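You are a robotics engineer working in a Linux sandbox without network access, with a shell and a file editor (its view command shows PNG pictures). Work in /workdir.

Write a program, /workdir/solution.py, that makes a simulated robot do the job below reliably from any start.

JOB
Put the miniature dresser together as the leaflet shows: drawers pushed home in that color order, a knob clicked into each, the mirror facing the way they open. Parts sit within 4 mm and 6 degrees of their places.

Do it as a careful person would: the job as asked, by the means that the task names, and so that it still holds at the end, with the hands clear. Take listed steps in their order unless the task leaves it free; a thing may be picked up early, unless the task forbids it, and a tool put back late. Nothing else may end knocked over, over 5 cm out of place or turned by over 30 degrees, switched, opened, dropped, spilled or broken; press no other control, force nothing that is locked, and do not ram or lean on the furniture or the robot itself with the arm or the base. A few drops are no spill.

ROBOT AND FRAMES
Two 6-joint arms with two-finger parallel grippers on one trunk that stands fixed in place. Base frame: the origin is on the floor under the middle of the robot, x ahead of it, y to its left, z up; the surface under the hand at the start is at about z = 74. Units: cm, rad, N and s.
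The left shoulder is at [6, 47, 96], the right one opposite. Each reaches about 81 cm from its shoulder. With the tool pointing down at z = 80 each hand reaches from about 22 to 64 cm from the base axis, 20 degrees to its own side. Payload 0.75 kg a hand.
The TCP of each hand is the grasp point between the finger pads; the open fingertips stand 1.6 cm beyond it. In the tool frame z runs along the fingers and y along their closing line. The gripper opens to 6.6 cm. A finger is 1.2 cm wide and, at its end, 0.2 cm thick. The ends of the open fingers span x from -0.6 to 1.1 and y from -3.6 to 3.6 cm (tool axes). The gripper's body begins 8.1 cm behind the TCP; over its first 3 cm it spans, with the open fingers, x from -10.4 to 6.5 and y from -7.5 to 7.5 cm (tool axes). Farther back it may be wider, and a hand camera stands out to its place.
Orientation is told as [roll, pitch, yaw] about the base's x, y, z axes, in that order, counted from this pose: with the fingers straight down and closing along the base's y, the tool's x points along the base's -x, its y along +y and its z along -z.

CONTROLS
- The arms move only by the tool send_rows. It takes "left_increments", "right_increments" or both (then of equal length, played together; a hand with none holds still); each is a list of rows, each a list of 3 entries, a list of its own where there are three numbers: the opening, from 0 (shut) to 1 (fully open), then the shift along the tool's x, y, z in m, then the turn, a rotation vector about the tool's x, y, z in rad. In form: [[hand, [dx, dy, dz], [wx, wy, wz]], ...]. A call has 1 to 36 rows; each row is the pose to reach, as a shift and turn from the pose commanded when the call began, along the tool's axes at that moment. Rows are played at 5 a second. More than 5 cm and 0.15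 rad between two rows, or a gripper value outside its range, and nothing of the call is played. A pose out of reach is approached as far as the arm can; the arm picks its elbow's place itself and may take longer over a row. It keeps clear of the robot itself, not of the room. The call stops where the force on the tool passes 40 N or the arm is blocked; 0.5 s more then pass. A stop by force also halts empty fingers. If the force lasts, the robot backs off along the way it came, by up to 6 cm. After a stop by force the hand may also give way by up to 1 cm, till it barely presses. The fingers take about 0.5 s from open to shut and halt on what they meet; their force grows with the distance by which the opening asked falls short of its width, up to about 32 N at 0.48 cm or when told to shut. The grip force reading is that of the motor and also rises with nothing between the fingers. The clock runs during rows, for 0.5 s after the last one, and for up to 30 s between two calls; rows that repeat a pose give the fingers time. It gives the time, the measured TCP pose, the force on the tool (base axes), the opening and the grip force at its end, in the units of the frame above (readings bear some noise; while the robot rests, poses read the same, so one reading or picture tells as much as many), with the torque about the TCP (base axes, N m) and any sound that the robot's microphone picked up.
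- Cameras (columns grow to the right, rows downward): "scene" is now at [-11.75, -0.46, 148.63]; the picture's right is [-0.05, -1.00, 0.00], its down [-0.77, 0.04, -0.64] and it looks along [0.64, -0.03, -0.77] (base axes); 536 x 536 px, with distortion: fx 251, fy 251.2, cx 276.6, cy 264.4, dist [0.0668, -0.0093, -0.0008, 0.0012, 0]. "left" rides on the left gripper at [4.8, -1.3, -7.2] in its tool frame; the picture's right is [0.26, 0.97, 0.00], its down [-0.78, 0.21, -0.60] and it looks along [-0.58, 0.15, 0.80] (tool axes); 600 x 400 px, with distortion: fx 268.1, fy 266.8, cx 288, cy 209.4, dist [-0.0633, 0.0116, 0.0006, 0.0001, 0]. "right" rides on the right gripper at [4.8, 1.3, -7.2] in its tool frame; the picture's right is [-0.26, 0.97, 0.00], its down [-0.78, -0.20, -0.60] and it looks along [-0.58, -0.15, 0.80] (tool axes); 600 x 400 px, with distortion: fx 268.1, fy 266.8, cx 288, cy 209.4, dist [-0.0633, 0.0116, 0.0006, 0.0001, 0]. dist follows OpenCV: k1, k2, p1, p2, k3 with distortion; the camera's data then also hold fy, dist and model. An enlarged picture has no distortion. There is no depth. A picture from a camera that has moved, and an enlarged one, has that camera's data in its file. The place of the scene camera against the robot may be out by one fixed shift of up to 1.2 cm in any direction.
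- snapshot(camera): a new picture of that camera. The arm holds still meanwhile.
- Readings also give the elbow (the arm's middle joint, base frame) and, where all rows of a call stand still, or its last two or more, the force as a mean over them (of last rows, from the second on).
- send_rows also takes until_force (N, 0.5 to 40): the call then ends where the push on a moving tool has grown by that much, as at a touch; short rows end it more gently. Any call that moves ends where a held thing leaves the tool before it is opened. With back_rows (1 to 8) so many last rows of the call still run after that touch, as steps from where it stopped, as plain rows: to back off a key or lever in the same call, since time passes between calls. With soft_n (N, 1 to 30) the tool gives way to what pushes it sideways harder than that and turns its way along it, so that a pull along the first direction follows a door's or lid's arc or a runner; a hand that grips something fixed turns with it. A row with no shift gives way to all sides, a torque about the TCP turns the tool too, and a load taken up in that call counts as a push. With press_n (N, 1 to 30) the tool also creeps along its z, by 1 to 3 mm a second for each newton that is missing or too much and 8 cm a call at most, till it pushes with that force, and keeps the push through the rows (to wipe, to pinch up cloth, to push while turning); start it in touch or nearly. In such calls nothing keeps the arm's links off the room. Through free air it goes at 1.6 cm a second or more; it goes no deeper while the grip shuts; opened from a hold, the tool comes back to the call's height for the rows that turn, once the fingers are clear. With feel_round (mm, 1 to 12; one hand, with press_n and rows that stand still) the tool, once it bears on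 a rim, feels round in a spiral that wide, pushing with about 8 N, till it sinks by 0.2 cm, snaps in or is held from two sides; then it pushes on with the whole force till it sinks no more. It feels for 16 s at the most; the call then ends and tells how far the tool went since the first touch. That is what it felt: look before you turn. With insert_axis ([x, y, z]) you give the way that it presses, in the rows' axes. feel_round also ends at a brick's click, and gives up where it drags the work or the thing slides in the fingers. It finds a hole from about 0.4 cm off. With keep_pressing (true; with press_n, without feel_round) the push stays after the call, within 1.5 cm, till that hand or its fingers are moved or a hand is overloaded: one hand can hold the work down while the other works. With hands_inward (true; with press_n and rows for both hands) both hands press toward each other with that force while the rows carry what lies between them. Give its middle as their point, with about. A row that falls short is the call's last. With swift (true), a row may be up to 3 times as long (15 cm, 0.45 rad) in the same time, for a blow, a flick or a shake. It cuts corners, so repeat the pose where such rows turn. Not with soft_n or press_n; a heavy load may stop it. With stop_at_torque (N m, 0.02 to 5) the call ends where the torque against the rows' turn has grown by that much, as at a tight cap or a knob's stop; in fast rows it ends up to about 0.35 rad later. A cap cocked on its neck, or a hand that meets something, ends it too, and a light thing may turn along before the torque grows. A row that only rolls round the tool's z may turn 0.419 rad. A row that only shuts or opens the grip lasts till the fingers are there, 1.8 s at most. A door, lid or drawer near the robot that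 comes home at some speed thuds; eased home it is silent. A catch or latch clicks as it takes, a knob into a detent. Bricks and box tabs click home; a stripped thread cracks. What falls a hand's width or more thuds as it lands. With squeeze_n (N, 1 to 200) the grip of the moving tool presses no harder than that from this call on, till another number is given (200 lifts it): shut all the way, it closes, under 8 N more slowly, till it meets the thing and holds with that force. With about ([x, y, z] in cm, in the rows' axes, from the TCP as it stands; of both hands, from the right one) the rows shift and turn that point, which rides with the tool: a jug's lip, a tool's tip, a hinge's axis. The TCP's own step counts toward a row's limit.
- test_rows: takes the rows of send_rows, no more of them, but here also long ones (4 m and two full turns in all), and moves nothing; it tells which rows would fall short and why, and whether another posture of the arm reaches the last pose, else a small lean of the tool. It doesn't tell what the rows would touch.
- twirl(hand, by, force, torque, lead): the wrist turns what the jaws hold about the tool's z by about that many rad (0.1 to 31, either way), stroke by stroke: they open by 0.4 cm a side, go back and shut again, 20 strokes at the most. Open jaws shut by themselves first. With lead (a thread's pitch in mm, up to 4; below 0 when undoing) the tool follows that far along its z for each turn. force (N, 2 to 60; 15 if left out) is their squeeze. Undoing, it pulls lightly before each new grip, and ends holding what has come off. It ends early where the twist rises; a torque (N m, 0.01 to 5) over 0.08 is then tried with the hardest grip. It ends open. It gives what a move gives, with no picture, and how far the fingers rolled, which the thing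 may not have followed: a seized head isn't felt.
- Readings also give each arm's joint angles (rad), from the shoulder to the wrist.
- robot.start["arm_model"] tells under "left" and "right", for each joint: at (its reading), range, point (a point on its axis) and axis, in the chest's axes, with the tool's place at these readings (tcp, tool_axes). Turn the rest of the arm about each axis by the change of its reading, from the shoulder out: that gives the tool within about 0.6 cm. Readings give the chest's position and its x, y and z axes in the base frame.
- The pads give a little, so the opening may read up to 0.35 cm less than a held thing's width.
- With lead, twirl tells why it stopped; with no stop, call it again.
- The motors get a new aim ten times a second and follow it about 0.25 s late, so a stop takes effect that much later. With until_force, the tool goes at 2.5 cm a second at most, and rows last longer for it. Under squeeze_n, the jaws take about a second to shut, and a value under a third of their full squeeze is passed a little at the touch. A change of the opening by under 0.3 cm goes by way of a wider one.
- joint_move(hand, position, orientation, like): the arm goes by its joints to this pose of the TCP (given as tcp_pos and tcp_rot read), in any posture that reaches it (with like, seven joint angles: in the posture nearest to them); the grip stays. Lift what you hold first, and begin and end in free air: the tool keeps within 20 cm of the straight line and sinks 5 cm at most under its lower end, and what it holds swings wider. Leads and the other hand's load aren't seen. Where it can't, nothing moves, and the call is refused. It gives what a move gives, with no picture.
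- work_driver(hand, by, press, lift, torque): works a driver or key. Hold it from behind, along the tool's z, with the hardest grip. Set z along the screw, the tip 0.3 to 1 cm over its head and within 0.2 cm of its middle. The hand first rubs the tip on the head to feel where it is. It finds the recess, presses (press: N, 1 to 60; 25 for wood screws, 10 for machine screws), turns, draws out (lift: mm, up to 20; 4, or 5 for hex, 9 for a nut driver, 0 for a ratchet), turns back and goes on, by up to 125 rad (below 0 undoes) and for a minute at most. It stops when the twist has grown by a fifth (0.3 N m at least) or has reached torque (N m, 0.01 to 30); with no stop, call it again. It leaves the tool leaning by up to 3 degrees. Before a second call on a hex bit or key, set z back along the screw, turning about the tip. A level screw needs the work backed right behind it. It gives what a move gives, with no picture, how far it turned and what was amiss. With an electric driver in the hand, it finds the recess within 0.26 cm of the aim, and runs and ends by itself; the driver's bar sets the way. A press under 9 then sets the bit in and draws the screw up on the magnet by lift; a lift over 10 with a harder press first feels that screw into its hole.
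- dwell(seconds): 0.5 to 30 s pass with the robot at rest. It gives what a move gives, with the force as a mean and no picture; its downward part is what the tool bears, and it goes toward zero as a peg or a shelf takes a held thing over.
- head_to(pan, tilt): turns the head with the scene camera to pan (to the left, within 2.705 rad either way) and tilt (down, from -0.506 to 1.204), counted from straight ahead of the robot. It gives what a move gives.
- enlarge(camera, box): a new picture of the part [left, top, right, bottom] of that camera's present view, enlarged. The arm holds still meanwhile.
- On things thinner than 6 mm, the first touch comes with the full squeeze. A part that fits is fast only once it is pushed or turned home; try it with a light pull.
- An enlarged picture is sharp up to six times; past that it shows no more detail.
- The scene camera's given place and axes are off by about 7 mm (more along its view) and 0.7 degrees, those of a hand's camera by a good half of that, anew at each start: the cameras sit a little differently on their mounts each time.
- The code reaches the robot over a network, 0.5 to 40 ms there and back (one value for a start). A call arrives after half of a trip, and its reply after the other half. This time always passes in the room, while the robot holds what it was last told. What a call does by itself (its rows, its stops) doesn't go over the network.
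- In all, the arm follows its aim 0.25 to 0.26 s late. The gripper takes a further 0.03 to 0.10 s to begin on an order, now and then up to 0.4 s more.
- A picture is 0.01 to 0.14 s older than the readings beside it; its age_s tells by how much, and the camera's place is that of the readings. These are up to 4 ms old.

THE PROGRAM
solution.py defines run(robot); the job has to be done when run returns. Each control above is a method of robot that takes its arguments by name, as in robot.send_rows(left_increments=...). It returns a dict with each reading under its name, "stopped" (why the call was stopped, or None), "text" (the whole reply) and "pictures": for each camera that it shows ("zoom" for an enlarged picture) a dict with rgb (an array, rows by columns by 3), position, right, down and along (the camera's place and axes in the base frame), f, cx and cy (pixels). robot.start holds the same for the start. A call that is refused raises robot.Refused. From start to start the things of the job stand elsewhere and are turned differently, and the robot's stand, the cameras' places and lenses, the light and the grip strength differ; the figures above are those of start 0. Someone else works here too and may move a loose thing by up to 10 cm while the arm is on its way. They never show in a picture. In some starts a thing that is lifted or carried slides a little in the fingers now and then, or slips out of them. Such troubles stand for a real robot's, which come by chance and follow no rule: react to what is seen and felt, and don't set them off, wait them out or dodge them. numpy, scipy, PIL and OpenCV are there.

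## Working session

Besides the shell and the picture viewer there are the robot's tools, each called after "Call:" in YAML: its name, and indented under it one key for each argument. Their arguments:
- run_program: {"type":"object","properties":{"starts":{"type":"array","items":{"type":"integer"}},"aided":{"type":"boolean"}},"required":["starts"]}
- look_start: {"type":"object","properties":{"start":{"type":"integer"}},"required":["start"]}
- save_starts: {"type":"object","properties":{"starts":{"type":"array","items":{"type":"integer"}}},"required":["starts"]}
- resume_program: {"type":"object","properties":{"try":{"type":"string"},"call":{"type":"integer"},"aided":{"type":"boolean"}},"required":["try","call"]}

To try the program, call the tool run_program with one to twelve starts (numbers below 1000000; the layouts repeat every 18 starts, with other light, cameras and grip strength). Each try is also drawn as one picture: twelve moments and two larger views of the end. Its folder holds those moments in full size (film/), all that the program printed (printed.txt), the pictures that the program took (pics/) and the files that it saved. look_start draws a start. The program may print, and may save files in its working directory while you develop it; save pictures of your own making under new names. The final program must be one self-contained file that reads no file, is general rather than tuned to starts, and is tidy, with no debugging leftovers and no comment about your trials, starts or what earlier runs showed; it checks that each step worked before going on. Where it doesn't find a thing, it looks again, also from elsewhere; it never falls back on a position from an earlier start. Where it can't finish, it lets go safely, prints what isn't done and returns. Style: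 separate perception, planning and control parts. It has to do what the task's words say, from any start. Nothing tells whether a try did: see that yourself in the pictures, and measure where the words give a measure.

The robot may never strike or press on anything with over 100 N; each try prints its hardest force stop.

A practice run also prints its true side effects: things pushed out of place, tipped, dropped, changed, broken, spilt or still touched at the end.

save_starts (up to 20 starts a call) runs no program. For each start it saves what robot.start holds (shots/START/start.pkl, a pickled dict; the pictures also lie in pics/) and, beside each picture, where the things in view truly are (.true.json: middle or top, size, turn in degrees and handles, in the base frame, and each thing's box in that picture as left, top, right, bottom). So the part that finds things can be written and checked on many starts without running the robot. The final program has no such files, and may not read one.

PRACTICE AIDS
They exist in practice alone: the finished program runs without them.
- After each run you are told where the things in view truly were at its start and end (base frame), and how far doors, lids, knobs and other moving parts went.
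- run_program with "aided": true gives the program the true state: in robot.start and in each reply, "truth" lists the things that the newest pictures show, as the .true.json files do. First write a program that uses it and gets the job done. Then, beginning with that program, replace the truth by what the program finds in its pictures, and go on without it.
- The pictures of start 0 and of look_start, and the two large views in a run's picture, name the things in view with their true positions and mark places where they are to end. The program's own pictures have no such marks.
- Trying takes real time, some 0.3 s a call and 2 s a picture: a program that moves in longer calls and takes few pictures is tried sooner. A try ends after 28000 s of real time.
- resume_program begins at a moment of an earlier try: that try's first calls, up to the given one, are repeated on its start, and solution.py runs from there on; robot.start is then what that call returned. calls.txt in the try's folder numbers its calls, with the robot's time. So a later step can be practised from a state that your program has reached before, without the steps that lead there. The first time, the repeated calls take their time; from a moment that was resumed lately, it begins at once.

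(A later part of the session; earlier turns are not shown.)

```bash
cd /workdir; cat src/g_skills.py src/h_job.py
```

```text
# ======================================================================================
# Control: taking, carrying and fitting parts
# ======================================================================================

class Worker:
    """The skills that the job is made of. Each one checks its result and raises a Setback if that is wrong."""

    PARK = (26.0, 41.0, 110.0)

    def __init__(self, robot):
        self.scene = Scene()
        self.arms = [Arm(robot, side) for side in ("left", "right")]
        self.eyes = Eyes(robot, self.scene, self.arms)
        self.setbacks = 0

    def other(self, arm):
        return self.arms[arm is self.arms[0]]

    def space(self, arm, width=None, part=None, tool=None, ignore=()):
        """The room for an arm that holds what it holds now, or else this part with the tool at this pose."""
        part = part or arm.held
        carried = self.scene.family(part) if part else []
        load = apply(inverse(arm.tool if tool is None else tool), skin(carried)) if carried else None
        bodies = [body for body in self.scene.solids() if body not in carried and body not in ignore]
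        return Space(arm.model, bodies, max(arm.width, arm.opening) if width is None else width, self.other(arm).balls(), load)

    def travel(self, arm, posture):
        path = self.space(arm).route(arm.q, posture)
        if path is None:
            raise Setback(f"no free way for the {arm.side} arm")
        arm.refuge = None
        arm.follow(path[1:])

    def go(self, arm, tool):
        posture, reached = arm.model.solve(tool)
        if not reached:
            raise Setback(f"a pose is out of the {arm.side} arm's reach")
        self.travel(arm, posture)

    def park(self, arm):
        posture = arm.motors.solve(pose(TOOL_DOWN, np.multiply(self.PARK, (1, -arm.motors.sign, 1))))[0]
        if np.abs(posture - arm.q).max() > 0.08:
            self.travel(arm, posture)

    def survey(self):
        for arm in self.arms:
            self.park(arm)
        self.eyes.survey()

    def get_ready(self):
        self.eyes.face_bench()
        for arm in self.arms:
            arm.synchronise()
        self.survey()

    def calibrate(self, arm):
        """Look at the things on this arm's side from some postures, each time the least certain one."""
        self.eyes.find_fingers(arm)
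        middles = np.array([body.middle for body in self.scene.anchors() if body.shape.radius > 3])
        target = middles[np.argsort(middles[:, 1] * arm.model.sign)[:5]].mean(0)
        seen, tried = self.eyes.look(arm) is not None, [arm.q]
        for _ in range(7):
            postures = viewpoints(self.space(arm), arm.mount, target, (24, 30))[:120]
            worth = [math.sqrt(np.trace(arm.model.covariance(q)[3:, 3:])) * min(1, np.abs(q - tried).max(1).min())
                     / (4 + norm(q - arm.q)) for q in postures]
            self.travel(arm, postures[np.argmax(worth)])
            tried.append(arm.q)
            seen += self.eyes.look(arm) is not None
            if seen >= 4:
                return self.park(arm)
        raise Setback(f"the {arm.side} hand's camera does not make out the parts")

    def seek(self, parts):
        """Make sure that the place of one of these parts is known; if need be, look from over each end of the bench."""
        def found():
            return [part for part in parts if part in self.scene.known]

        if not found():
            self.survey()
        far = self.scene.sill.world[0, 3] - 4
        for arm, x, y in itertools.product(self.arms, (far, far - 22), (4, 20, 36)):
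            if found():
                break
            self.park(self.other(arm))
            target = np.array([x, -arm.model.sign * y, TABLE])
            for posture in viewpoints(self.space(arm), arm.mount, target, (22, 28))[:1]:
                self.travel(arm, posture)
                self.eyes.search_by_hand(arm, parts)
        if not found():
            raise Setback(f"the {parts[0].name} is not to be found")
        return found()

    def recover(self):
        """After a setback: come clear of the work, keep hold of a light part, and look at everything anew."""
        for arm in self.arms:
            with suppress(Setback):
                if arm.held:
                    self.check_hold(arm)
            if arm.held is self.scene.carcass:
                arm.straight(shift(z=TABLE - apply(arm.held.world, CARCASS.hull)[:, 2].min()) @ arm.tool, 0.8, free=False)
                self.let_go(arm)
            elif arm.grip and not arm.held:
                self.open_up(arm)
            elif arm.refuge is not None:
                arm.straight(arm.refuge, 0.8, free=False)
            arm.refuge = None
            arm.synchronise()
        self.survey()

    def leave_off(self):
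        """Put back what the hands hold, and bring them clear."""
        for arm in self.arms:
            if part := arm.held:
                self.put(self.plan(part, [Place(arm.origin, 3.0)] if part.shape in (SHELF, MIRROR) else free_places(self.scene, part)))
            self.park(arm)

    # ---- taking and setting down

    def plan(self, part, goals, stops=(), lift=3.0):
        """The best move for which the arm has room on the way."""
        holding = [arm for arm in self.arms if arm.held is part]
        if holding:
            planner = MovePlanner(self.scene, holding, part, [Grip(inverse(part.local), holding[0].width, holding[0].grip.opening, 0)])
            moves = itertools.chain(planner.onward(goals, True), planner.onward(stops, False))
        else:
            moves = MovePlanner(self.scene, self.arms, part).moves(goals, stops, lift, self.setbacks)
        for move in itertools.islice(moves, 40):
            arm, tool = move.arm, move.start @ move.grip.tool
            space = self.space(arm, move.grip.width, part, tool, [self.scene.bench] * (part is self.scene.carcass))
            if part is self.scene.carcass:
                way = swing(space, part.shape.hull, move.grip, move.start, move.end)
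            else:
                ends = arm.model.solve(np.array([shift(z=lift) @ tool, move.place.lift @ move.end @ move.grip.tool]))[0]
                way = space.route(*ends)
            if way is not None:
                return move
        raise Setback(f"no way to move the {part.name}")

    def sight(self, arm, part, shifts=0.5, yaw=4, close=None):
        """Measure a resting part's place with the hand's camera."""
        if self.eyes.look(arm, [sliding(part, shifts, yaw)], close) is None:
            raise Setback(f"the {part.name} is not where it was thought to be")

    def in_hand(self, arm, scale=1.0):
        """The freedom of a part between the pads."""
        return Freedom(arm.held, np.array([0.25, 0.05, 0.25]) * scale, np.array([1.5, 4, 1.5]) * scale, arm.tool, apply(arm.tool, PINCH))

    def pinch(self, arm, part, grip, base):
        """Close the fingers on a part, which is or rides on a base that rests on the bench."""
        arm.opening = grip.opening
        self.go(arm, part.world @ grip.tool @ shift(z=-BACK_OFF))
        self.sight(arm, base)
        if gap(arm.tool, part.world @ grip.tool @ shift(z=-BACK_OFF))[0] > 0.4:
            arm.straight(part.world @ grip.tool @ shift(z=0.7 - BACK_OFF))
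            self.sight(arm, base, 0.2, 2)
        arm.refuge = arm.tool
        arm.straight(part.world @ grip.tool, 1.2)
        arm.home_in(part.world @ grip.tool, tolerance=0.15, tries=2)
        arm.set_fingers(0)
        arm.grip, arm.pinched = grip, arm.width
        if not max(grip.width - 0.4, grip.width / 3) < arm.width < 1.1 * grip.width + 0.3:
            raise Setback(f"the fingers missed the {part.name}")

    def take(self, part, move):
        arm, grip = move.arm, move.grip
        part.put(move.start)
        self.park(self.other(arm))
        self.pinch(arm, part, grip, part)
        error = difference(inverse(arm.tool) @ part.world @ grip.tool, np.eye(4)) * (1, 0, 1, 0, 1, 0)
        arm.held, arm.origin, arm.refuge = part, part.world, shift(z=3) @ arm.tool
        part.parent, part.local = arm.hand, moved(np.eye(4), error) @ inverse(grip.tool)

    def check_hold(self, arm):
        if arm.width < max(arm.pinched - 1.0, 0.4 * arm.pinched):
            part, arm.held, arm.servos.load = arm.held, None, 0.0
            self.scene.forget(part)
            raise Setback(f"the {part.name} slipped out of the fingers")

    def carry(self, arm, move, lift=3.0):
        """Lift the held part and bring it over its place."""
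        arm.straight(shift(z=lift) @ arm.tool, 1.2)
        self.check_hold(arm)
        self.go(arm, move.place.lift @ move.end @ inverse(arm.held.local))
        arm.refuge = arm.tool
        self.check_hold(arm)

    def open_up(self, arm):
        arm.set_fingers(arm.grip.opening)
        arm.grip, arm.refuge = None, arm.tool @ shift(z=-BACK_OFF)
        arm.straight(arm.refuge, 1.5)

    def let_go(self, arm, parent=None):
        part, arm.held, arm.servos.load = arm.held, None, 0.0
        part.attach(parent)
        self.open_up(arm)
        return part

    def lower(self, arm, world, press=0.15):
        """Bring the held part straight to a pose, and the aim a little farther down."""
        arm.straight(shift(z=-press) @ world @ inverse(arm.held.local), 0.8, free=False)

    def set_down(self, arm, move):
        self.eyes.look(arm, [self.in_hand(arm)])
        self.lower(arm, move.end)
        part = self.let_go(arm)
        part.put(move.end)
        self.sight(arm, part)

    def swing_carcass(self, arm, move):
        carcass = arm.held
        arm.servos.load = 0.35 + 0.04 * (len(self.scene.family(carcass)) - 1)
        arm.model.loosen(2)
        space = self.space(arm, ignore=[self.scene.bench])
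        poses = swing(space, carcass.shape.hull, move.grip, carcass.world, move.end)
        if poses is None:
            raise Setback("no room to turn the carcass")
        arm.through(poses @ inverse(carcass.local))
        self.check_hold(arm)
        for scale in (1.5, 0.4):
            self.eyes.look(arm, [self.in_hand(arm, scale)], close=apply(carcass.world, carcass.shape.hull))
            arm.straight(shift(z=1.0) @ move.end @ inverse(carcass.local), 0.8, free=False)
        self.lower(arm, move.end, 0.3)
        self.let_go(arm).put(move.end)
        self.sight(arm, carcass, 0.7, 4, apply(carcass.world, carcass.shape.hull))

    def fetch(self, part, goals, stops=(), lift=3.0):
        """Take the part in a grip that suits one of the goals, after changes of grip at the stops if need be."""
        for _ in range(4):
            self.seek([part])
            move = self.plan(part, goals, stops, lift)
            if move.arm.held is not part:
                self.take(part, move)
            if move.last:
                return move
            self.put(move)
            self.survey()
        raise Setback(f"too many changes of grip on the {part.name}")

    def put(self, move):
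        if move.arm.held is self.scene.carcass:
            self.swing_carcass(move.arm, move)
        else:
            self.carry(move.arm, move)
            self.set_down(move.arm, move)

    # ---- fitting parts together

    def sight_seat(self, arm, seat, scale=1.0):
        """Measure the held part against its seat."""
        part = arm.held
        around = np.vstack([apply(world, part.shape.hull) for world in (part.world, seat.pose(0))])
        wide = np.vstack([around, apply(seat.base.world, seat.base.shape.hull)]) if part.shape.radius < 6 else around
        freedoms = [self.in_hand(arm, scale), sliding(seat.base, 0.3 * scale, 2 * scale, 0.04, 0.6)]
        if seat.frame.parent is not seat.base:
            freedoms.append(Freedom(seat.frame.parent, (0.08, 0.08, 0.04), 0.3, seat.base.world))
        if self.eyes.look(arm, freedoms, wide, around if part.shape is KNOB else None) is None:
            raise Setback(f"the {part.name} and its seat are not where they were thought to be")
        return seat.offset(part)

    def steer(self, arm, seat, offsets, tolerance=0.08, tries=4):
        """Nudge the held part to a pose over its seat, by the arm's readings."""
        part, weights = arm.held, np.diag([1, 1, 0.5, 2 + seat.lever / 2, 2 + seat.lever / 2, seat.lever + 0.3])
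        arm.home_in(seat.pose(*offsets) @ inverse(part.local), (part.world @ seat.tip)[:3, 3], weights, tolerance, tries)

    def align(self, arm, seat, offsets):
        """Bring the held part to a pose just over the mouth of its seat, by sight."""
        part = arm.held
        for k in range(3):
            self.sight_seat(arm, seat, 0.3 if k else 1.0)
            away = gap(seat.pose(*offsets) @ seat.tip, part.world @ seat.tip)[0]
            if away > 0.5:
                self.guide(arm, seat, line(part.world, seat.pose(*offsets), 0.6, 0.03))
            self.steer(arm, seat, offsets)
            if away < 0.8:
                return

    def guide(self, arm, seat, way):
        """Lead the held part through poses, or offsets from its seat, in touch with other things."""
        poses = np.array([seat.pose(*step) if isinstance(step, tuple) else step for step in way])
        return arm.through(poses @ inverse(arm.held.local), free=False)

    def enter(self, arm, seat):
        """Get the held part's tip into the mouth of its seat."""
        part = arm.held
        for x, y in ((0, 0), (0, 0), (0, 0.12), (0, -0.12), (0.12, 0), (-0.12, 0)):
            stops, way = seat.way_in(x, y)
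            self.align(arm, seat, stops[0])
            for offsets in stops[1:]:
                self.steer(arm, seat, offsets, 0.05, 2)
            self.guide(arm, seat, way)
            with suppress(Setback):
                if self.sight_seat(arm, seat, 0.5)[2] < seat.inside:
                    return
            self.guide(arm, seat, line(part.world, seat.pose(seat.depth + 1.0), 0.5))
        raise Setback(f"the {part.name} does not go in")

    def press_home(self, arm, seat, height=0.0, press=0.5):
        """Slide the held part down to a height over its seat, and put the aim a little lower."""
        now = seat.offset(arm.held)[2]
        self.guide(arm, seat, [(h,) for h in np.r_[np.arange(now - 0.5, height + 0.5, -0.7), np.arange(min(now, height + 0.5), height - press, -0.2), height - press]])
        if press:
            self.guide(arm, seat, [(height,)])

    def bring(self, part, base, local, stops=()):
        """Take a part and bring it before its seat on the base."""
        move = self.fetch(part, [Seat(base, local, part.shape).place()], stops)
        self.carry(move.arm, move)
        return move.arm, Seat(base, local, part.shape, move.twin)

    def put_aside(self, part, site):
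        """Bring a drawer to a free place off the site, or a knob into the holder."""
        places = free_places(self.scene, part, site)
        holes = holder_seats(self.scene) if part.shape is KNOB else []
        move = self.fetch(part, holes or places, places if holes else ())
        if holes:
            self.carry(move.arm, move)
            self.enter(move.arm, Seat(self.scene.holder, inverse(self.scene.holder.world) @ move.end, KNOB))
            self.let_go(move.arm)
        else:
            self.put(move)

    def fit(self, part, base, local, stops=()):
        """Take a part, put it into its seat on the base and let go."""
        arm, seat = self.bring(part, base, local, stops)
        self.enter(arm, seat)
        self.press_home(arm, seat)
        if self.sight_seat(arm, seat, 0.5)[2] > 0.25:
            raise Setback(f"the {part.name} does not go home")
        self.let_go(arm, base).local = seat.frame.local

    def start_drawer(self, drawer, local, stops):
        """Put a drawer into its bay as far as the fingers allow, and let go."""
        arm, seat = self.bring(drawer, self.scene.carcass, local, stops)
        self.enter(arm, seat)
        heights = np.arange(seat.release + 0.6, 2.9, -0.1)
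        postures = arm.model.solve(np.array([seat.pose(height) for height in heights]) @ inverse(drawer.local))[0]
        room = Space(arm.model, self.scene.family(seat.base), arm.grip.opening).clearance(postures)
        self.press_home(arm, seat, heights[max(0, np.minimum.accumulate(room > 0.2).sum() - 1)], 0.0)
        if self.sight_seat(arm, seat, 0.5)[2] > seat.release + 0.3:
            raise Setback(f"the {drawer.name} drawer sticks")
        self.let_go(arm, seat.base)

    def sight_drawer(self, arm, drawer, seat, spread):
        """How far a drawer stands out of its bay."""
        carcass = seat.base
        loose = Freedom(drawer, (0.1, spread, 0.12), (0.3 + 3 * spread, 0.3, 0.5 + spread), carcass.world)
        if self.eyes.look(arm, [loose, sliding(carcass, 0.3, 2)], apply(carcass.world, CARCASS.hull)) is None:
            raise Setback(f"the {drawer.name} drawer is not where it was thought to be")
        return seat.offset(drawer)[2]

    def push_drawer(self, drawer, local):
        """Push a drawer home with the shut fingers. They wiggle at the end, so that its front does not catch."""
        seat = Seat(self.scene.carcass, local, drawer.shape)
        height = seat.offset(drawer)[2]
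        pokes = MovePlanner(self.scene, self.arms, drawer, drawer_pokes()).touches(Place(seat.pose(0), height + 2.5, 0, seat.out))
        for arm, poke in pokes[self.setbacks:][:1]:
            self.park(self.other(arm))
            arm.opening = 0.0
            self.go(arm, seat.pose(height + 2.5) @ poke.tool)
            height, arm.refuge = self.sight_drawer(arm, drawer, seat, 0.5), arm.tool
            for wiggle in (0.1, 0.25, 0.35):
                way = [seat.pose(h, 0, -0.12 * max(h - 2.5, 0)) for h in np.arange(height + 1.0, 1.3, -0.5)]
                way += [seat.pose(h, wiggle * (1, 1, -1, -1)[k % 4]) for k, h in enumerate(np.arange(1.3, -0.45, -0.1))] + [seat.pose(-0.45)]
                arm.straight(way[0] @ poke.tool)
                arm.through(np.array(way) @ poke.tool, free=False)
                arm.straight(seat.pose(3.0) @ poke.tool, 1.0, free=False)
                drawer.local = local @ shift(y=-0.3)
                height = self.sight_drawer(arm, drawer, seat, 0.4)
                if height < 0.25:
                    drawer.local = local
                    return
        raise Setback(f"the {drawer.name} drawer does not go home")

    def steady(self, arm):
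        """Hold the dresser by its top and press it onto the bench."""
        top, room = self.scene.top, self.space(arm, 4.2)
        for _, grip in MovePlanner(self.scene, [arm], top).touches(Place(top.world, 3.0)):
            if Space(arm.model, [], 4.2, room.other).clearance(arm.model.solve((top.world @ grip.tool)[None])[0])[0] > 2:
                self.pinch(arm, top, grip, self.scene.carcass)
                return arm.straight(shift(z=-0.5) @ arm.tool, 0.3, free=False)
        raise Setback("no room to hold the dresser")

    def click_in(self, knob, drawer, stops):
        """Press a knob into a drawer till it snaps, while the other hand holds the dresser."""
        arm, seat = self.bring(knob, drawer, KNOB_SEAT, stops)
        helper, snaps = self.other(arm), arm.snaps
        self.steady(helper)
        self.enter(arm, seat)
        for height in np.arange(-0.3, -2.0, -0.3):
            if arm.snaps > snaps or self.guide(arm, seat, [(height + 0.15,), (height,)]):
                break
        self.guide(arm, seat, [(0,)])
        if arm.snaps == snaps:
            raise Setback(f"the knob does not click into the {drawer.name} drawer")
        self.let_go(arm, drawer).local = seat.frame.local
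        self.open_up(helper)


# ======================================================================================
# The job
# ======================================================================================

class Job:
    """The steps of the leaflet. The scene tells which of them are done, so each can be begun again after a setback."""

    MOST_SETBACKS = 6

    def __init__(self, robot):
        self.robot, self.worker = robot, Worker(robot)
        self.scene, self.site, self.pushed = self.worker.scene, None, set()

    def steps(self):
        """For each step: its name, whether it is done, and what does it."""
        scene, carcass = self.scene, self.scene.carcass
        shelved, topped = [shelf.under(carcass) for shelf in scene.shelves], scene.top.under(carcass)
        steps = [("get ready", self.site is not None, self.get_ready),
                 ("lay the carcass down", all(shelved) or self.carcass_at(Site.lying, 2.5), self.lay_down)]
        steps += [(f"fit shelf {k + 1}", done, partial(self.fit_shelf, k)) for k, done in enumerate(shelved)]
        steps += [("stand the carcass up", topped or self.carcass_at(Site.standing, 3.0), self.stand_up), ("fit the top", topped, self.fit_top)]
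        for drawer, local in zip(scene.drawers, DRAWER_SEATS):
            steps.append((f"fit the {drawer.name} drawer", drawer in self.pushed, partial(self.fit_drawer, drawer, local)))
        for drawer in scene.drawers:
            steps.append((f"fit the {drawer.name} drawer's knob", any(knob.under(drawer) for knob in scene.knobs), partial(self.fit_knob, drawer)))
        return steps + [("fit the mirror", scene.mirror.under(carcass), self.fit_mirror)]

    def carcass_at(self, place, reach):
        if self.site is None or self.scene.carcass not in self.scene.loose():
            return False
        distance, angle = gap(self.scene.carcass.world, place(self.site))
        return distance < reach and angle < 0.3

    def get_ready(self):
        worker = self.worker
        worker.get_ready()
        if self.scene.rack not in self.scene.known:
            raise Setback("the rack of parts is not to be found")
        for arm in worker.arms:
            worker.calibrate(arm)
        worker.seek([self.scene.carcass])
        self.site = Site.choose(self.scene, worker.arms)
        if self.site is None:
            raise Setback("there is no room on the bench")

    def clear_site(self):
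        """Move what is in the way and can be taken now."""
        worker, scene = self.worker, self.scene
        for _ in range(8):
            blockers = [part for part in self.site.blockers(scene, worker.arms)
                        if np.isfinite(MovePlanner(scene, worker.arms, part).taking_costs().min())]
            blockers = [arm.held for arm in worker.arms if arm.held in scene.drawers + scene.knobs] or blockers
            if not blockers:
                return
            worker.put_aside(max(blockers, key=lambda part: part.shape.radius), self.site)
            worker.survey()

    def move_carcass(self, goals):
        self.clear_site()
        site = self.site
        stops = [Place(site.standing(site.x + along, yaw), 2.0) for along in (9, 14, 19) for yaw in np.radians(range(-150, 181, 30))]
        self.worker.put(self.worker.fetch(self.scene.carcass, goals, stops, 2.0))

    def lay_down(self):
        self.move_carcass([Place(self.site.lying(), 2.0)])

    def stand_up(self):
        site = self.site
        self.move_carcass([Place(site.standing(site.STAND_X + x, yaw), 2.0, abs(x) + 6 * abs(yaw)) for x in (0, -1, 1) for yaw in (0, -0.17, 0.17)])

    def fit_shelf(self, index):
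        self.worker.fit(self.scene.shelves[index], self.scene.carcass, SHELF_SEATS[index])

    def fit_top(self):
        scene = self.scene
        self.worker.fit(scene.top, scene.carcass, TOP_SEAT, free_places(scene, scene.top))

    def fit_drawer(self, drawer, local):
        worker = self.worker
        if not drawer.under(self.scene.carcass):
            worker.start_drawer(drawer, local, free_places(self.scene, drawer))
        worker.push_drawer(drawer, local)
        self.pushed.add(drawer)

    def fit_knob(self, drawer):
        worker, scene = self.worker, self.scene
        knobs = [arm.held for arm in worker.arms if arm.held] or worker.seek([knob for knob in scene.knobs if not knob.under(scene.carcass)])
        knob = min(knobs, key=lambda knob: MovePlanner(scene, worker.arms, knob).taking_costs().min())
        worker.click_in(knob, drawer, free_places(scene, knob))

    def fit_mirror(self):
        self.worker.fit(self.scene.mirror, self.scene.carcass, MIRROR_SEAT)

    def attempt(self, name, step):
        """Do one step, or else count a setback."""
        worker = self.worker
        try:
            if worker.setbacks and self.site is not None:
                worker.recover()
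            if self.next_step()[0] == name:
                step()
                worker.survey()
                worker.setbacks = 0
        except (Setback, self.robot.Refused) as setback:
            worker.setbacks += 1
            print(f"{name}: {setback}")

    def next_step(self):
        return next(((name, step) for name, done, step in self.steps() if not done), (None, None))

    def run(self):
        for _ in range(90):
            name, step = self.next_step()
            if name is None or self.worker.setbacks > self.MOST_SETBACKS:
                break
            self.attempt(name, step)
        left = [name for name, done, _ in self.steps() if not done]
        if left:
            with suppress(Setback, self.robot.Refused):
                self.worker.recover()
            with suppress(Setback, self.robot.Refused):
                self.worker.leave_off()
        print("Not done: " + "; ".join(left) if left else "The dresser is together.")


def run(robot):
    Job(robot).run()
```

```bash
cd /workdir; cat src/f_control.py
```

```text
# ======================================================================================
# Control: the arms and the cameras
# ======================================================================================

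class Setback(Exception):
    """A step did not go as planned; the scene has to be looked at anew."""


class Calibration(Kinematics):
    """Where the hand truly is for given joint readings, learnt from its camera by a Kalman filter.

    The state holds the joints' offsets, a shift of the shoulder, an offset at the fingertips and a
    local error, which fades as the arm moves on.
    """

    JOINTS, BASE, TIP, LOCAL = slice(0, 6), slice(6, 9), slice(9, 15), slice(15, 21)
    SPREAD = np.r_[0.02, 0.02, 0.02, 0.045, 0.045, 0.045, 1.0, 1.0, 0.4, [0.12] * 3, [0.008] * 3, [0.14] * 3, [0.006] * 3]

    def __init__(self, side, chest):
        super().__init__(side, chest)
        self.state, self.doubt = np.zeros(21), np.diag(self.SPREAD ** 2)

    def corrections(self):
        tip, local = self.state[self.TIP], self.state[self.LOCAL]
        return pose(turn(tip[3:]), tip[:3]), turn(local[3:]), local[:3] + self.state[self.BASE]

    def links(self, q):
        elbow, wrist, tool, axes = super().links(q + self.state[self.JOINTS])
        tip, rotation, step = self.corrections()
        tool = tool @ tip
        tool[..., :3, :3], tool[..., :3, 3] = rotation @ tool[..., :3, :3], tool[..., :3, 3] + step
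        return elbow + step, wrist + step, tool, axes

    def solve(self, tool):
        tip, rotation, step = self.corrections()
        tool = np.array(tool, float)
        tool[..., :3, :3], tool[..., :3, 3] = rotation.T @ tool[..., :3, :3], tool[..., :3, 3] - step
        q = super().solve(tool @ inverse(tip))[0] - self.state[self.JOINTS]
        return q, ((q > JOINT_LOW) & (q < JOINT_HIGH)).all(-1)

    def slopes(self, q):
        return np.hstack([self.jacobian(q), np.eye(6, 3), np.kron(np.eye(2), self.tool(q)[:3, :3]), np.eye(6)])

    def covariance(self, q, slack=0.0):
        slopes = self.slopes(q)
        return slopes @ self.doubt @ slopes.T + np.diag((slack * self.SPREAD[self.LOCAL]) ** 2)

    def drift(self, travel):
        """The joints have moved by so much (rad)."""
        kept = np.ones(21)
        kept[self.LOCAL] = math.exp(-travel / 0.8)
        self.state, self.doubt = self.state * kept, self.doubt * np.outer(kept, kept) + np.diag(self.SPREAD ** 2 * (1 - kept ** 2))

    def loosen(self, factor):
        """Something, such as a load, may have bent the arm by this many times the local error."""
        self.doubt[self.LOCAL, self.LOCAL] += np.diag((factor * self.SPREAD[self.LOCAL]) ** 2)

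    def observe(self, q, tool, covariance):
        """Take over a fit that began from this filter's own pose and covariance."""
        expected = self.covariance(q)
        gain = self.doubt @ self.slopes(q).T @ np.linalg.inv(expected)
        self.state = self.state + gain @ difference(tool, self.tool(q))
        self.state[self.LOCAL] += difference(tool, self.tool(q))
        self.doubt = self.doubt - gain @ (expected - covariance) @ gain.T


class Servos:
    """How far each joint stays behind its aim, from weight and friction; refined after every free move."""

    # Per joint (mrad): friction, friction per N m, sag per N m, offset.
    PRIOR = np.array([(4.5, 0, 0, 0), (6, 1.5, -2.7, 0), (5, 1.0, -2.7, 0), (5, 0, -9, 0), (3.5, 0, -6, 0), (6, 0, 0, 0)], float)
    SPREAD = np.array([(1.5, 0, 0, 1), (2, 0.6, 0.6, 2), (2, 0.6, 0.6, 2), (2, 2, 3, 1), (1.5, 1, 2, 1), (2, 0, 0, 1)], float)

    def __init__(self, motors):
        self.motors, self.load = motors, 0.0
        self.values, self.doubts = self.PRIOR.copy(), np.array([np.diag(spread ** 2) for spread in self.SPREAD])

    def features(self, q, ways):
        elbow, wrist, tool, axes = self.motors.links(q)
        shoulder = self.motors.shoulder
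        pivots, torques = np.array([shoulder, shoulder, elbow, wrist, wrist, wrist]), np.zeros(6)
        for mass, centre, joints in ((0.8, 0.2 * shoulder + 0.8 * elbow, 2), (0.7, (elbow + wrist) / 2, 3),
                                     (0.9, wrist + 9 * tool[:3, 2], 5), (self.load, tool[:3, 3], 5)):
            torques[:joints] += (axes * np.cross(centre - pivots, -0.098 * mass * Z)).sum(1)[:joints]
        return np.c_[ways, ways * np.abs(torques), torques, np.ones(6)]

    def lag(self, q, ways):
        return (self.features(q, ways) * self.values).sum(1) / 1000

    def learn(self, q, ways, lags, joints):
        features = self.features(q, ways)
        for j in np.flatnonzero(joints):
            miss, pull = 1000 * lags[j] - features[j] @ self.values[j], self.doubts[j] @ features[j]
            if abs(miss) < 12:
                gain = pull / (features[j] @ pull + 1.5 ** 2)
                self.values[j] += gain * miss
                self.doubts[j] += np.diag(self.SPREAD[j] ** 2) * 0.003 - np.outer(gain, pull)


class Arm:
    """One arm. It is told true tool poses or joint postures, and keeps frames of its parts up to date."""

    OPEN = 6.6

    def __init__(self, robot, side):
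        self.robot, self.side = robot, side
        chest = robot.start["chest position"]
        self.motors, self.model = Kinematics(side, chest), Calibration(side, chest)
        self.servos = Servos(self.motors)
        self.hand = Frame(np.eye(4), None, PALM)
        self.fingers = {way: Frame(np.eye(4), self.hand, shape) for way, shape in FINGERS.items()}
        self.limbs = [Frame(np.eye(4), None, LIMB) for _ in range(2)]
        self.q, self.snaps = self.motors.from_reading(robot.start[side + "_joint angles"]), 0
        self.read(robot.start)
        self.mount = inverse(self.motors.tool(self.q)) @ camera_pose(robot.start["pictures"][side])
        self.camera = Frame(self.mount, self.hand, LENS)
        self.bodies = [self.hand, self.camera, *self.fingers.values(), *self.limbs]
        self.aim, self.ways, self.opening = self.q.copy(), np.zeros(6), self.OPEN
        self.palette = self.held = self.grip = self.pinched = self.origin = self.refuge = None

    @property
    def tool(self):
        return self.hand.world

    def read(self, reply):
        """Take the posture from the tool pose as read, which is finer than the joint angles as read."""
        self.reply, self.width = reply, reply[self.side + "_gripper_width"]
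        self.snaps += any(word in str(reply.get("heard")) for word in ("snap", "click"))
        rotation = Rotation.from_euler("xyz", reply[self.side + "_tcp_rot"]).as_matrix() @ TOOL_DOWN
        q, coarse = self.motors.solve(pose(rotation, reply[self.side + "_tcp_pos"]))[0], self.motors.from_reading(reply[self.side + "_joint angles"])
        q = q if np.abs(q - coarse).max() < 0.02 else coarse
        self.model.drift(norm((q - self.q) * (1, 1, 1, 0.6, 0.6, 0.6)))
        self.q = q
        self.place_frames()

    def place_frames(self):
        elbow, wrist, self.hand.local, _ = self.model.links(self.q)
        for way, finger in self.fingers.items():
            finger.local = shift(y=way * self.width / 2)
        for limb, start, end in zip(self.limbs, (self.model.shoulder, elbow), (elbow, wrist)):
            limb.local = frame(end - start, (0.01, 0.02, 1), start)

    def balls(self):
        centres, radii = arm_balls(self.model, self.q, hand_balls(self.width))
        chosen = (radii > 0) | (np.arange(len(radii)) % 10 == 4) | (np.arange(len(radii)) % 10 == 9)
        return centres[chosen], np.maximum(radii[chosen], 1.2)

    def synchronise(self):
        """Make the pose that rows count from a known one."""
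        tool = self.motors.tool(self.aim)
        orientation = Rotation.from_matrix(tool[:3, :3] @ TOOL_DOWN).as_euler("xyz")
        self.read(self.robot.joint_move(hand=self.side, position=tool[:3, 3].tolist(), orientation=orientation.tolist(),
                                        like=self.motors.to_reading(self.aim).tolist()))

    def rows(self, aims):
        """Rows through these aims, with more put in where two lie too far apart; and the aims of all rows."""
        back, rows, reached = inverse(self.motors.tool(self.aim)), [], [self.aim]
        for aim in aims:
            distance, angle = gap(self.motors.tool(aim), self.motors.tool(reached[-1]))
            reached += list(np.linspace(reached[-1], aim, int(max(distance / 4.6, angle / 0.14)) + 2)[1:])
        for tool in back @ self.motors.tool(np.array(reached[1:])):
            rows.append([min(1.0, self.opening / self.OPEN), (tool[:3, 3] / 100).tolist(), turn_vector(tool).tolist()])
        return rows, reached[1:]

    def play(self, aims, **options):
        """Send the motors through these aims. Gives the reason if the robot stopped on the way."""
        while len(aims):
            rows, aims = self.rows(aims)
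            reply = self.robot.send_rows(**{self.side + "_increments": rows[:36]}, **options)
            self.aim, aims = aims[:36][-1], aims[36:]
            self.read(reply)
            short = any("out of reach" in key for key in reply)
            if reply["stopped"] or short:
                self.aim, self.ways = self.q.copy(), np.zeros(6)
                if short:
                    self.synchronise()
                return reply["stopped"] or "a pose is out of reach"
        return None

    def aims_for(self, postures):
        """Aims that lead the joints through these postures in spite of their lag."""
        aims, last = [], self.q.copy()
        for q in postures:
            moving = np.abs(q - last) > 6e-4
            self.ways, last = np.where(moving, np.sign(q - last), self.ways), np.where(moving, q, last)
            aims.append(q + self.servos.lag(q, self.ways))
        return aims

    def follow(self, postures, free=True, **options):
        """Move through the postures. In free air a stop is a setback, and the servos' lag is learnt."""
        postures = np.vstack([self.q, postures])
        aims = self.aims_for(postures[1:])
        stopped = self.play(aims + aims[-1:], **options)
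        if stopped and free:
            raise Setback(f"the {self.side} arm stopped: {stopped}")
        if free:
            lately = postures[-1] - postures[max(0, len(postures) - 4)]
            self.servos.learn(self.q, self.ways, self.aim - self.q, lately * self.ways > 0.008)
        return stopped

    def through(self, tools, **options):
        postures, reached = self.model.solve(np.array(tools))
        if not reached.all() or np.abs(np.diff(np.vstack([self.q, postures]), axis=0)).max() > 0.8:
            raise Setback(f"the {self.side} arm cannot reach a pose")
        return self.follow(postures, **options)

    def straight(self, tool, step=2.0, **options):
        return self.through(line(self.tool, tool, step, 0.05 * step), **options)

    def nudge(self, tool, point, weights):
        """A small move toward a tool pose, by those joints that can be trusted most to make it.

        The weights (6 x 6) tell how much an error of the given point, and of the angles, matters.
        """
        lever = np.eye(6)
        lever[:3, 3:] = -skew(point - self.tool[:3, 3])
        slopes, error = weights @ lever @ self.model.jacobian(self.q), weights @ lever @ difference(tool, self.tool)
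        best = (norm(error) ** 2, np.zeros(6))
        for joints in itertools.product((False, True), repeat=6):
            columns = slopes * joints
            step = np.linalg.solve(columns.T @ columns + np.eye(6) * 0.3, columns.T @ error)
            slop = np.where(step * self.ways > 0, 0.0008, 0.0025) * np.linalg.norm(columns, axis=0)
            best = min(best, (norm(slopes @ step - error) ** 2 + norm(slop) ** 2, step), key=lambda entry: entry[0])
        step = best[1]
        if step.any():
            ways = np.where(step != 0, np.sign(step), self.ways)
            onward = self.aim + step + self.servos.lag(self.q + step, ways) - self.servos.lag(self.q, ways)
            aim = np.where(ways == self.ways, onward, self.q + step + self.servos.lag(self.q + step, ways))
            self.ways = ways
            if stopped := self.play([aim, aim]):
                raise Setback(f"the {self.side} arm stopped: {stopped}")
        return bool(step.any())

    def home_in(self, tool, point=None, weights=None, tolerance=0.06, tries=4):
        """Nudge till the readings show the tool at this pose."""
        weights = np.diag([1, 1, 1, 4, 4, 4.0]) if weights is None else weights
        riding = np.zeros(3) if point is None else apply(inverse(self.tool), point)
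        for _ in range(tries):
            error = np.r_[apply(tool, riding) - apply(self.tool, riding), difference(tool, self.tool)[3:]]
            if norm(weights @ error) < tolerance or not self.nudge(tool, apply(self.tool, riding), weights):
                break

    def set_fingers(self, opening, squeeze=200):
        """Open or shut the fingers and wait till they rest."""
        self.opening = opening
        for _ in range(3):
            before = self.width
            self.play([self.aim], squeeze_n=squeeze)
            if abs(self.width - before) < 0.1 or abs(self.width - opening) < 0.15:
                break


def camera_pose(picture):
    return pose(Rotation.from_matrix(np.c_[picture["right"], picture["down"], picture["along"]]).as_matrix(), picture["position"])


class Eyes:
    """Takes pictures, and brings the scene and the arms' calibration into line with them."""

    HEAD = (0.0, 0.9)
    FIELD = np.array([(x, y, TABLE) for x in (20, 62) for y in (-46, 46)] + [(56, 0, TABLE + 24), (15, 0, TABLE)], float)

    def __init__(self, robot, scene, arms):
        self.robot, self.scene, self.arms = robot, scene, arms
        self.robot_bodies = [body for arm in arms for body in arm.bodies]
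        self.lenses = dict(robot.start["pictures"])
        self.camera = self.palette = None

    def scenery(self):
        return self.scene.known + self.robot_bodies

    def box(self, name, camera, points, margin):
        """The corners of these points' patch in a camera's plain picture."""
        lens, local = self.lenses[name], apply(inverse(camera.world), points)
        plane = local[:, :2] / np.maximum(local[:, 2:], 1)
        radial = np.minimum((plane ** 2).sum(1, keepdims=True), 1.5)
        pixels = plane * (1 + lens["dist"][0] * radial + lens["dist"][1] * radial ** 2) * lens["f"] + (lens["cx"], lens["cy"])
        return pixels.min(0) - margin, pixels.max(0) + margin

    def enlarged(self, name, low, high, most=6.0):
        size = np.array(self.lenses[name]["rgb"].shape[1::-1])
        half = size / 2 * np.clip(((high - low) / size).max(), 1 / most, 1)
        middle = np.clip((low + high) / 2, half, size - half)
        return self.robot.enlarge(camera=name, box=[int(v) for v in np.rint(np.r_[middle - half, middle + half])])["pictures"]["zoom"]

    def face_bench(self):
        self.robot.head_to(pan=self.HEAD[0], tilt=self.HEAD[1])
        self.robot.dwell(seconds=0.6)
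        self.camera = Frame(camera_pose(self.robot.snapshot(camera="scene")["pictures"]["scene"]))

    def panorama(self):
        low, high = self.box("scene", self.camera, self.FIELD, 4)
        side = high[1] - low[1]
        lefts = np.linspace(low[0], high[0] - side, math.ceil((high[0] - low[0]) / (0.96 * side)))
        view = View(stitch([self.enlarged("scene", np.array([left, low[1]]), np.array([left + side, high[1]])) for left in lefts]), self.camera)
        if self.palette is None:
            spots = np.stack(np.meshgrid(np.arange(25, 50), np.arange(-35, 36), [TABLE]), -1).reshape(-1, 1, 3)
            self.palette = Palette.of_bench(view.sample(view.project(spots)[0])[:, 0])
        view.palette = self.palette
        return view

    def close_up(self, points):
        return View(self.enlarged("scene", *self.box("scene", self.camera, points, 5)), self.camera, self.palette)

    def hand_view(self, arm, points=None):
        if points is None:
            picture = self.robot.snapshot(camera=arm.side)["pictures"][arm.side]
        else:
            picture = self.enlarged(arm.side, *self.box(arm.side, arm.camera, points, 25), most=2.5)
        view = View(picture, arm.camera)
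        grid = pixel_grid((8, 8), view.size - 8, 16).reshape(-1, 2)
        bench = (cast(arm.camera.world[:3, 3], view.rays(grid), self.scenery())[2] == BENCH) & (self.scene.room_at(view.on_level(grid, TABLE)) > 1.5)
        palette = Palette.of_bench(view.sample(grid[bench, None])[:, 0]) if bench.sum() > 60 else None
        arm.palette = view.palette = palette or arm.palette
        return view

    def survey(self):
        """Look over the whole bench with the scene camera."""
        scene, view = self.scene, self.panorama()
        if scene.rack in scene.known:
            scene.check(view, self.robot_bodies)
            scene.search(view, self.robot_bodies, unusual=True)
        elif scene.find_rack(view, self.robot_bodies):
            scene.search(view, self.robot_bodies)
            scene.adjust(view, self.robot_bodies)
            for rider in (scene.mirror, *scene.shelves):
                rider.attach(None)
        scene.map_bench(view, self.robot_bodies)

    def search_by_hand(self, arm, parts):
        if fit := self.look(arm):
            self.scene.search(fit.views[0], self.robot_bodies, parts, unusual=True)

    def find_fingers(self, arm):
        """Measure where the hand's camera sits from how it sees the fingers."""
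        view = self.hand_view(arm)
        fingers = list(arm.fingers.values())
        freedom = Freedom(arm.camera, (0.2, 0.2, 0.35), 0.35, arm.camera.world, arm.camera.world[:3, 3])
        fit = Fit([view], fingers, [freedom], fingers).restart(8, (20, 10, 6))
        if fit.match()[0] < 0.5:
            fit.set(0 * fit.values)

    def look(self, arm, freedoms=(), close=None, detail=None):
        """Fit the hand, and other free frames, to the hand's camera and perhaps to the scene camera's close-up.

        `close` and `detail` are the points that the scene camera and the hand's camera are to enlarge. A poor
        fit is tried again with wider freedoms. If none is borne out, nothing changes and the result is None.
        """
        views = [self.hand_view(arm, detail)] + ([self.close_up(close)] if close is not None else [])
        arm.model.loosen(0.25)
        best = (0.42, None, None, None)
        for slack, spread in [(0, 1)] + [(0, 3)] * bool(freedoms) + [(4, 2)]:
            hand = Freedom(arm.hand, covariance=arm.model.covariance(arm.q, slack), pivot=arm.tool[:3, 3])
            fit = Fit(views, self.scene.anchors(), [hand, *(freedom.widened(spread) for freedom in freedoms)], self.scenery()).solve()
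            scores = [fit.match(view=views[0])[0] - 0.13] + [quality(fit, *self.scene.family(freedom.node)) for freedom in freedoms]
            score = min(score for score in scores if score is not None) - 0.05 * (spread > 1)
            best = max(best, (score, fit, fit.values, slack), key=lambda entry: entry[0])
            fit.set(0 * fit.values)
            if score > 0.55:
                break
        _, fit, values, slack = best
        if fit is not None:
            fit.set(values)
            root = fit.freedoms[0].root
            arm.model.loosen(slack)
            arm.model.observe(arm.q, arm.tool, root @ fit.covariance[:6, :6] @ root.T)
            arm.place_frames()
        return fit
```

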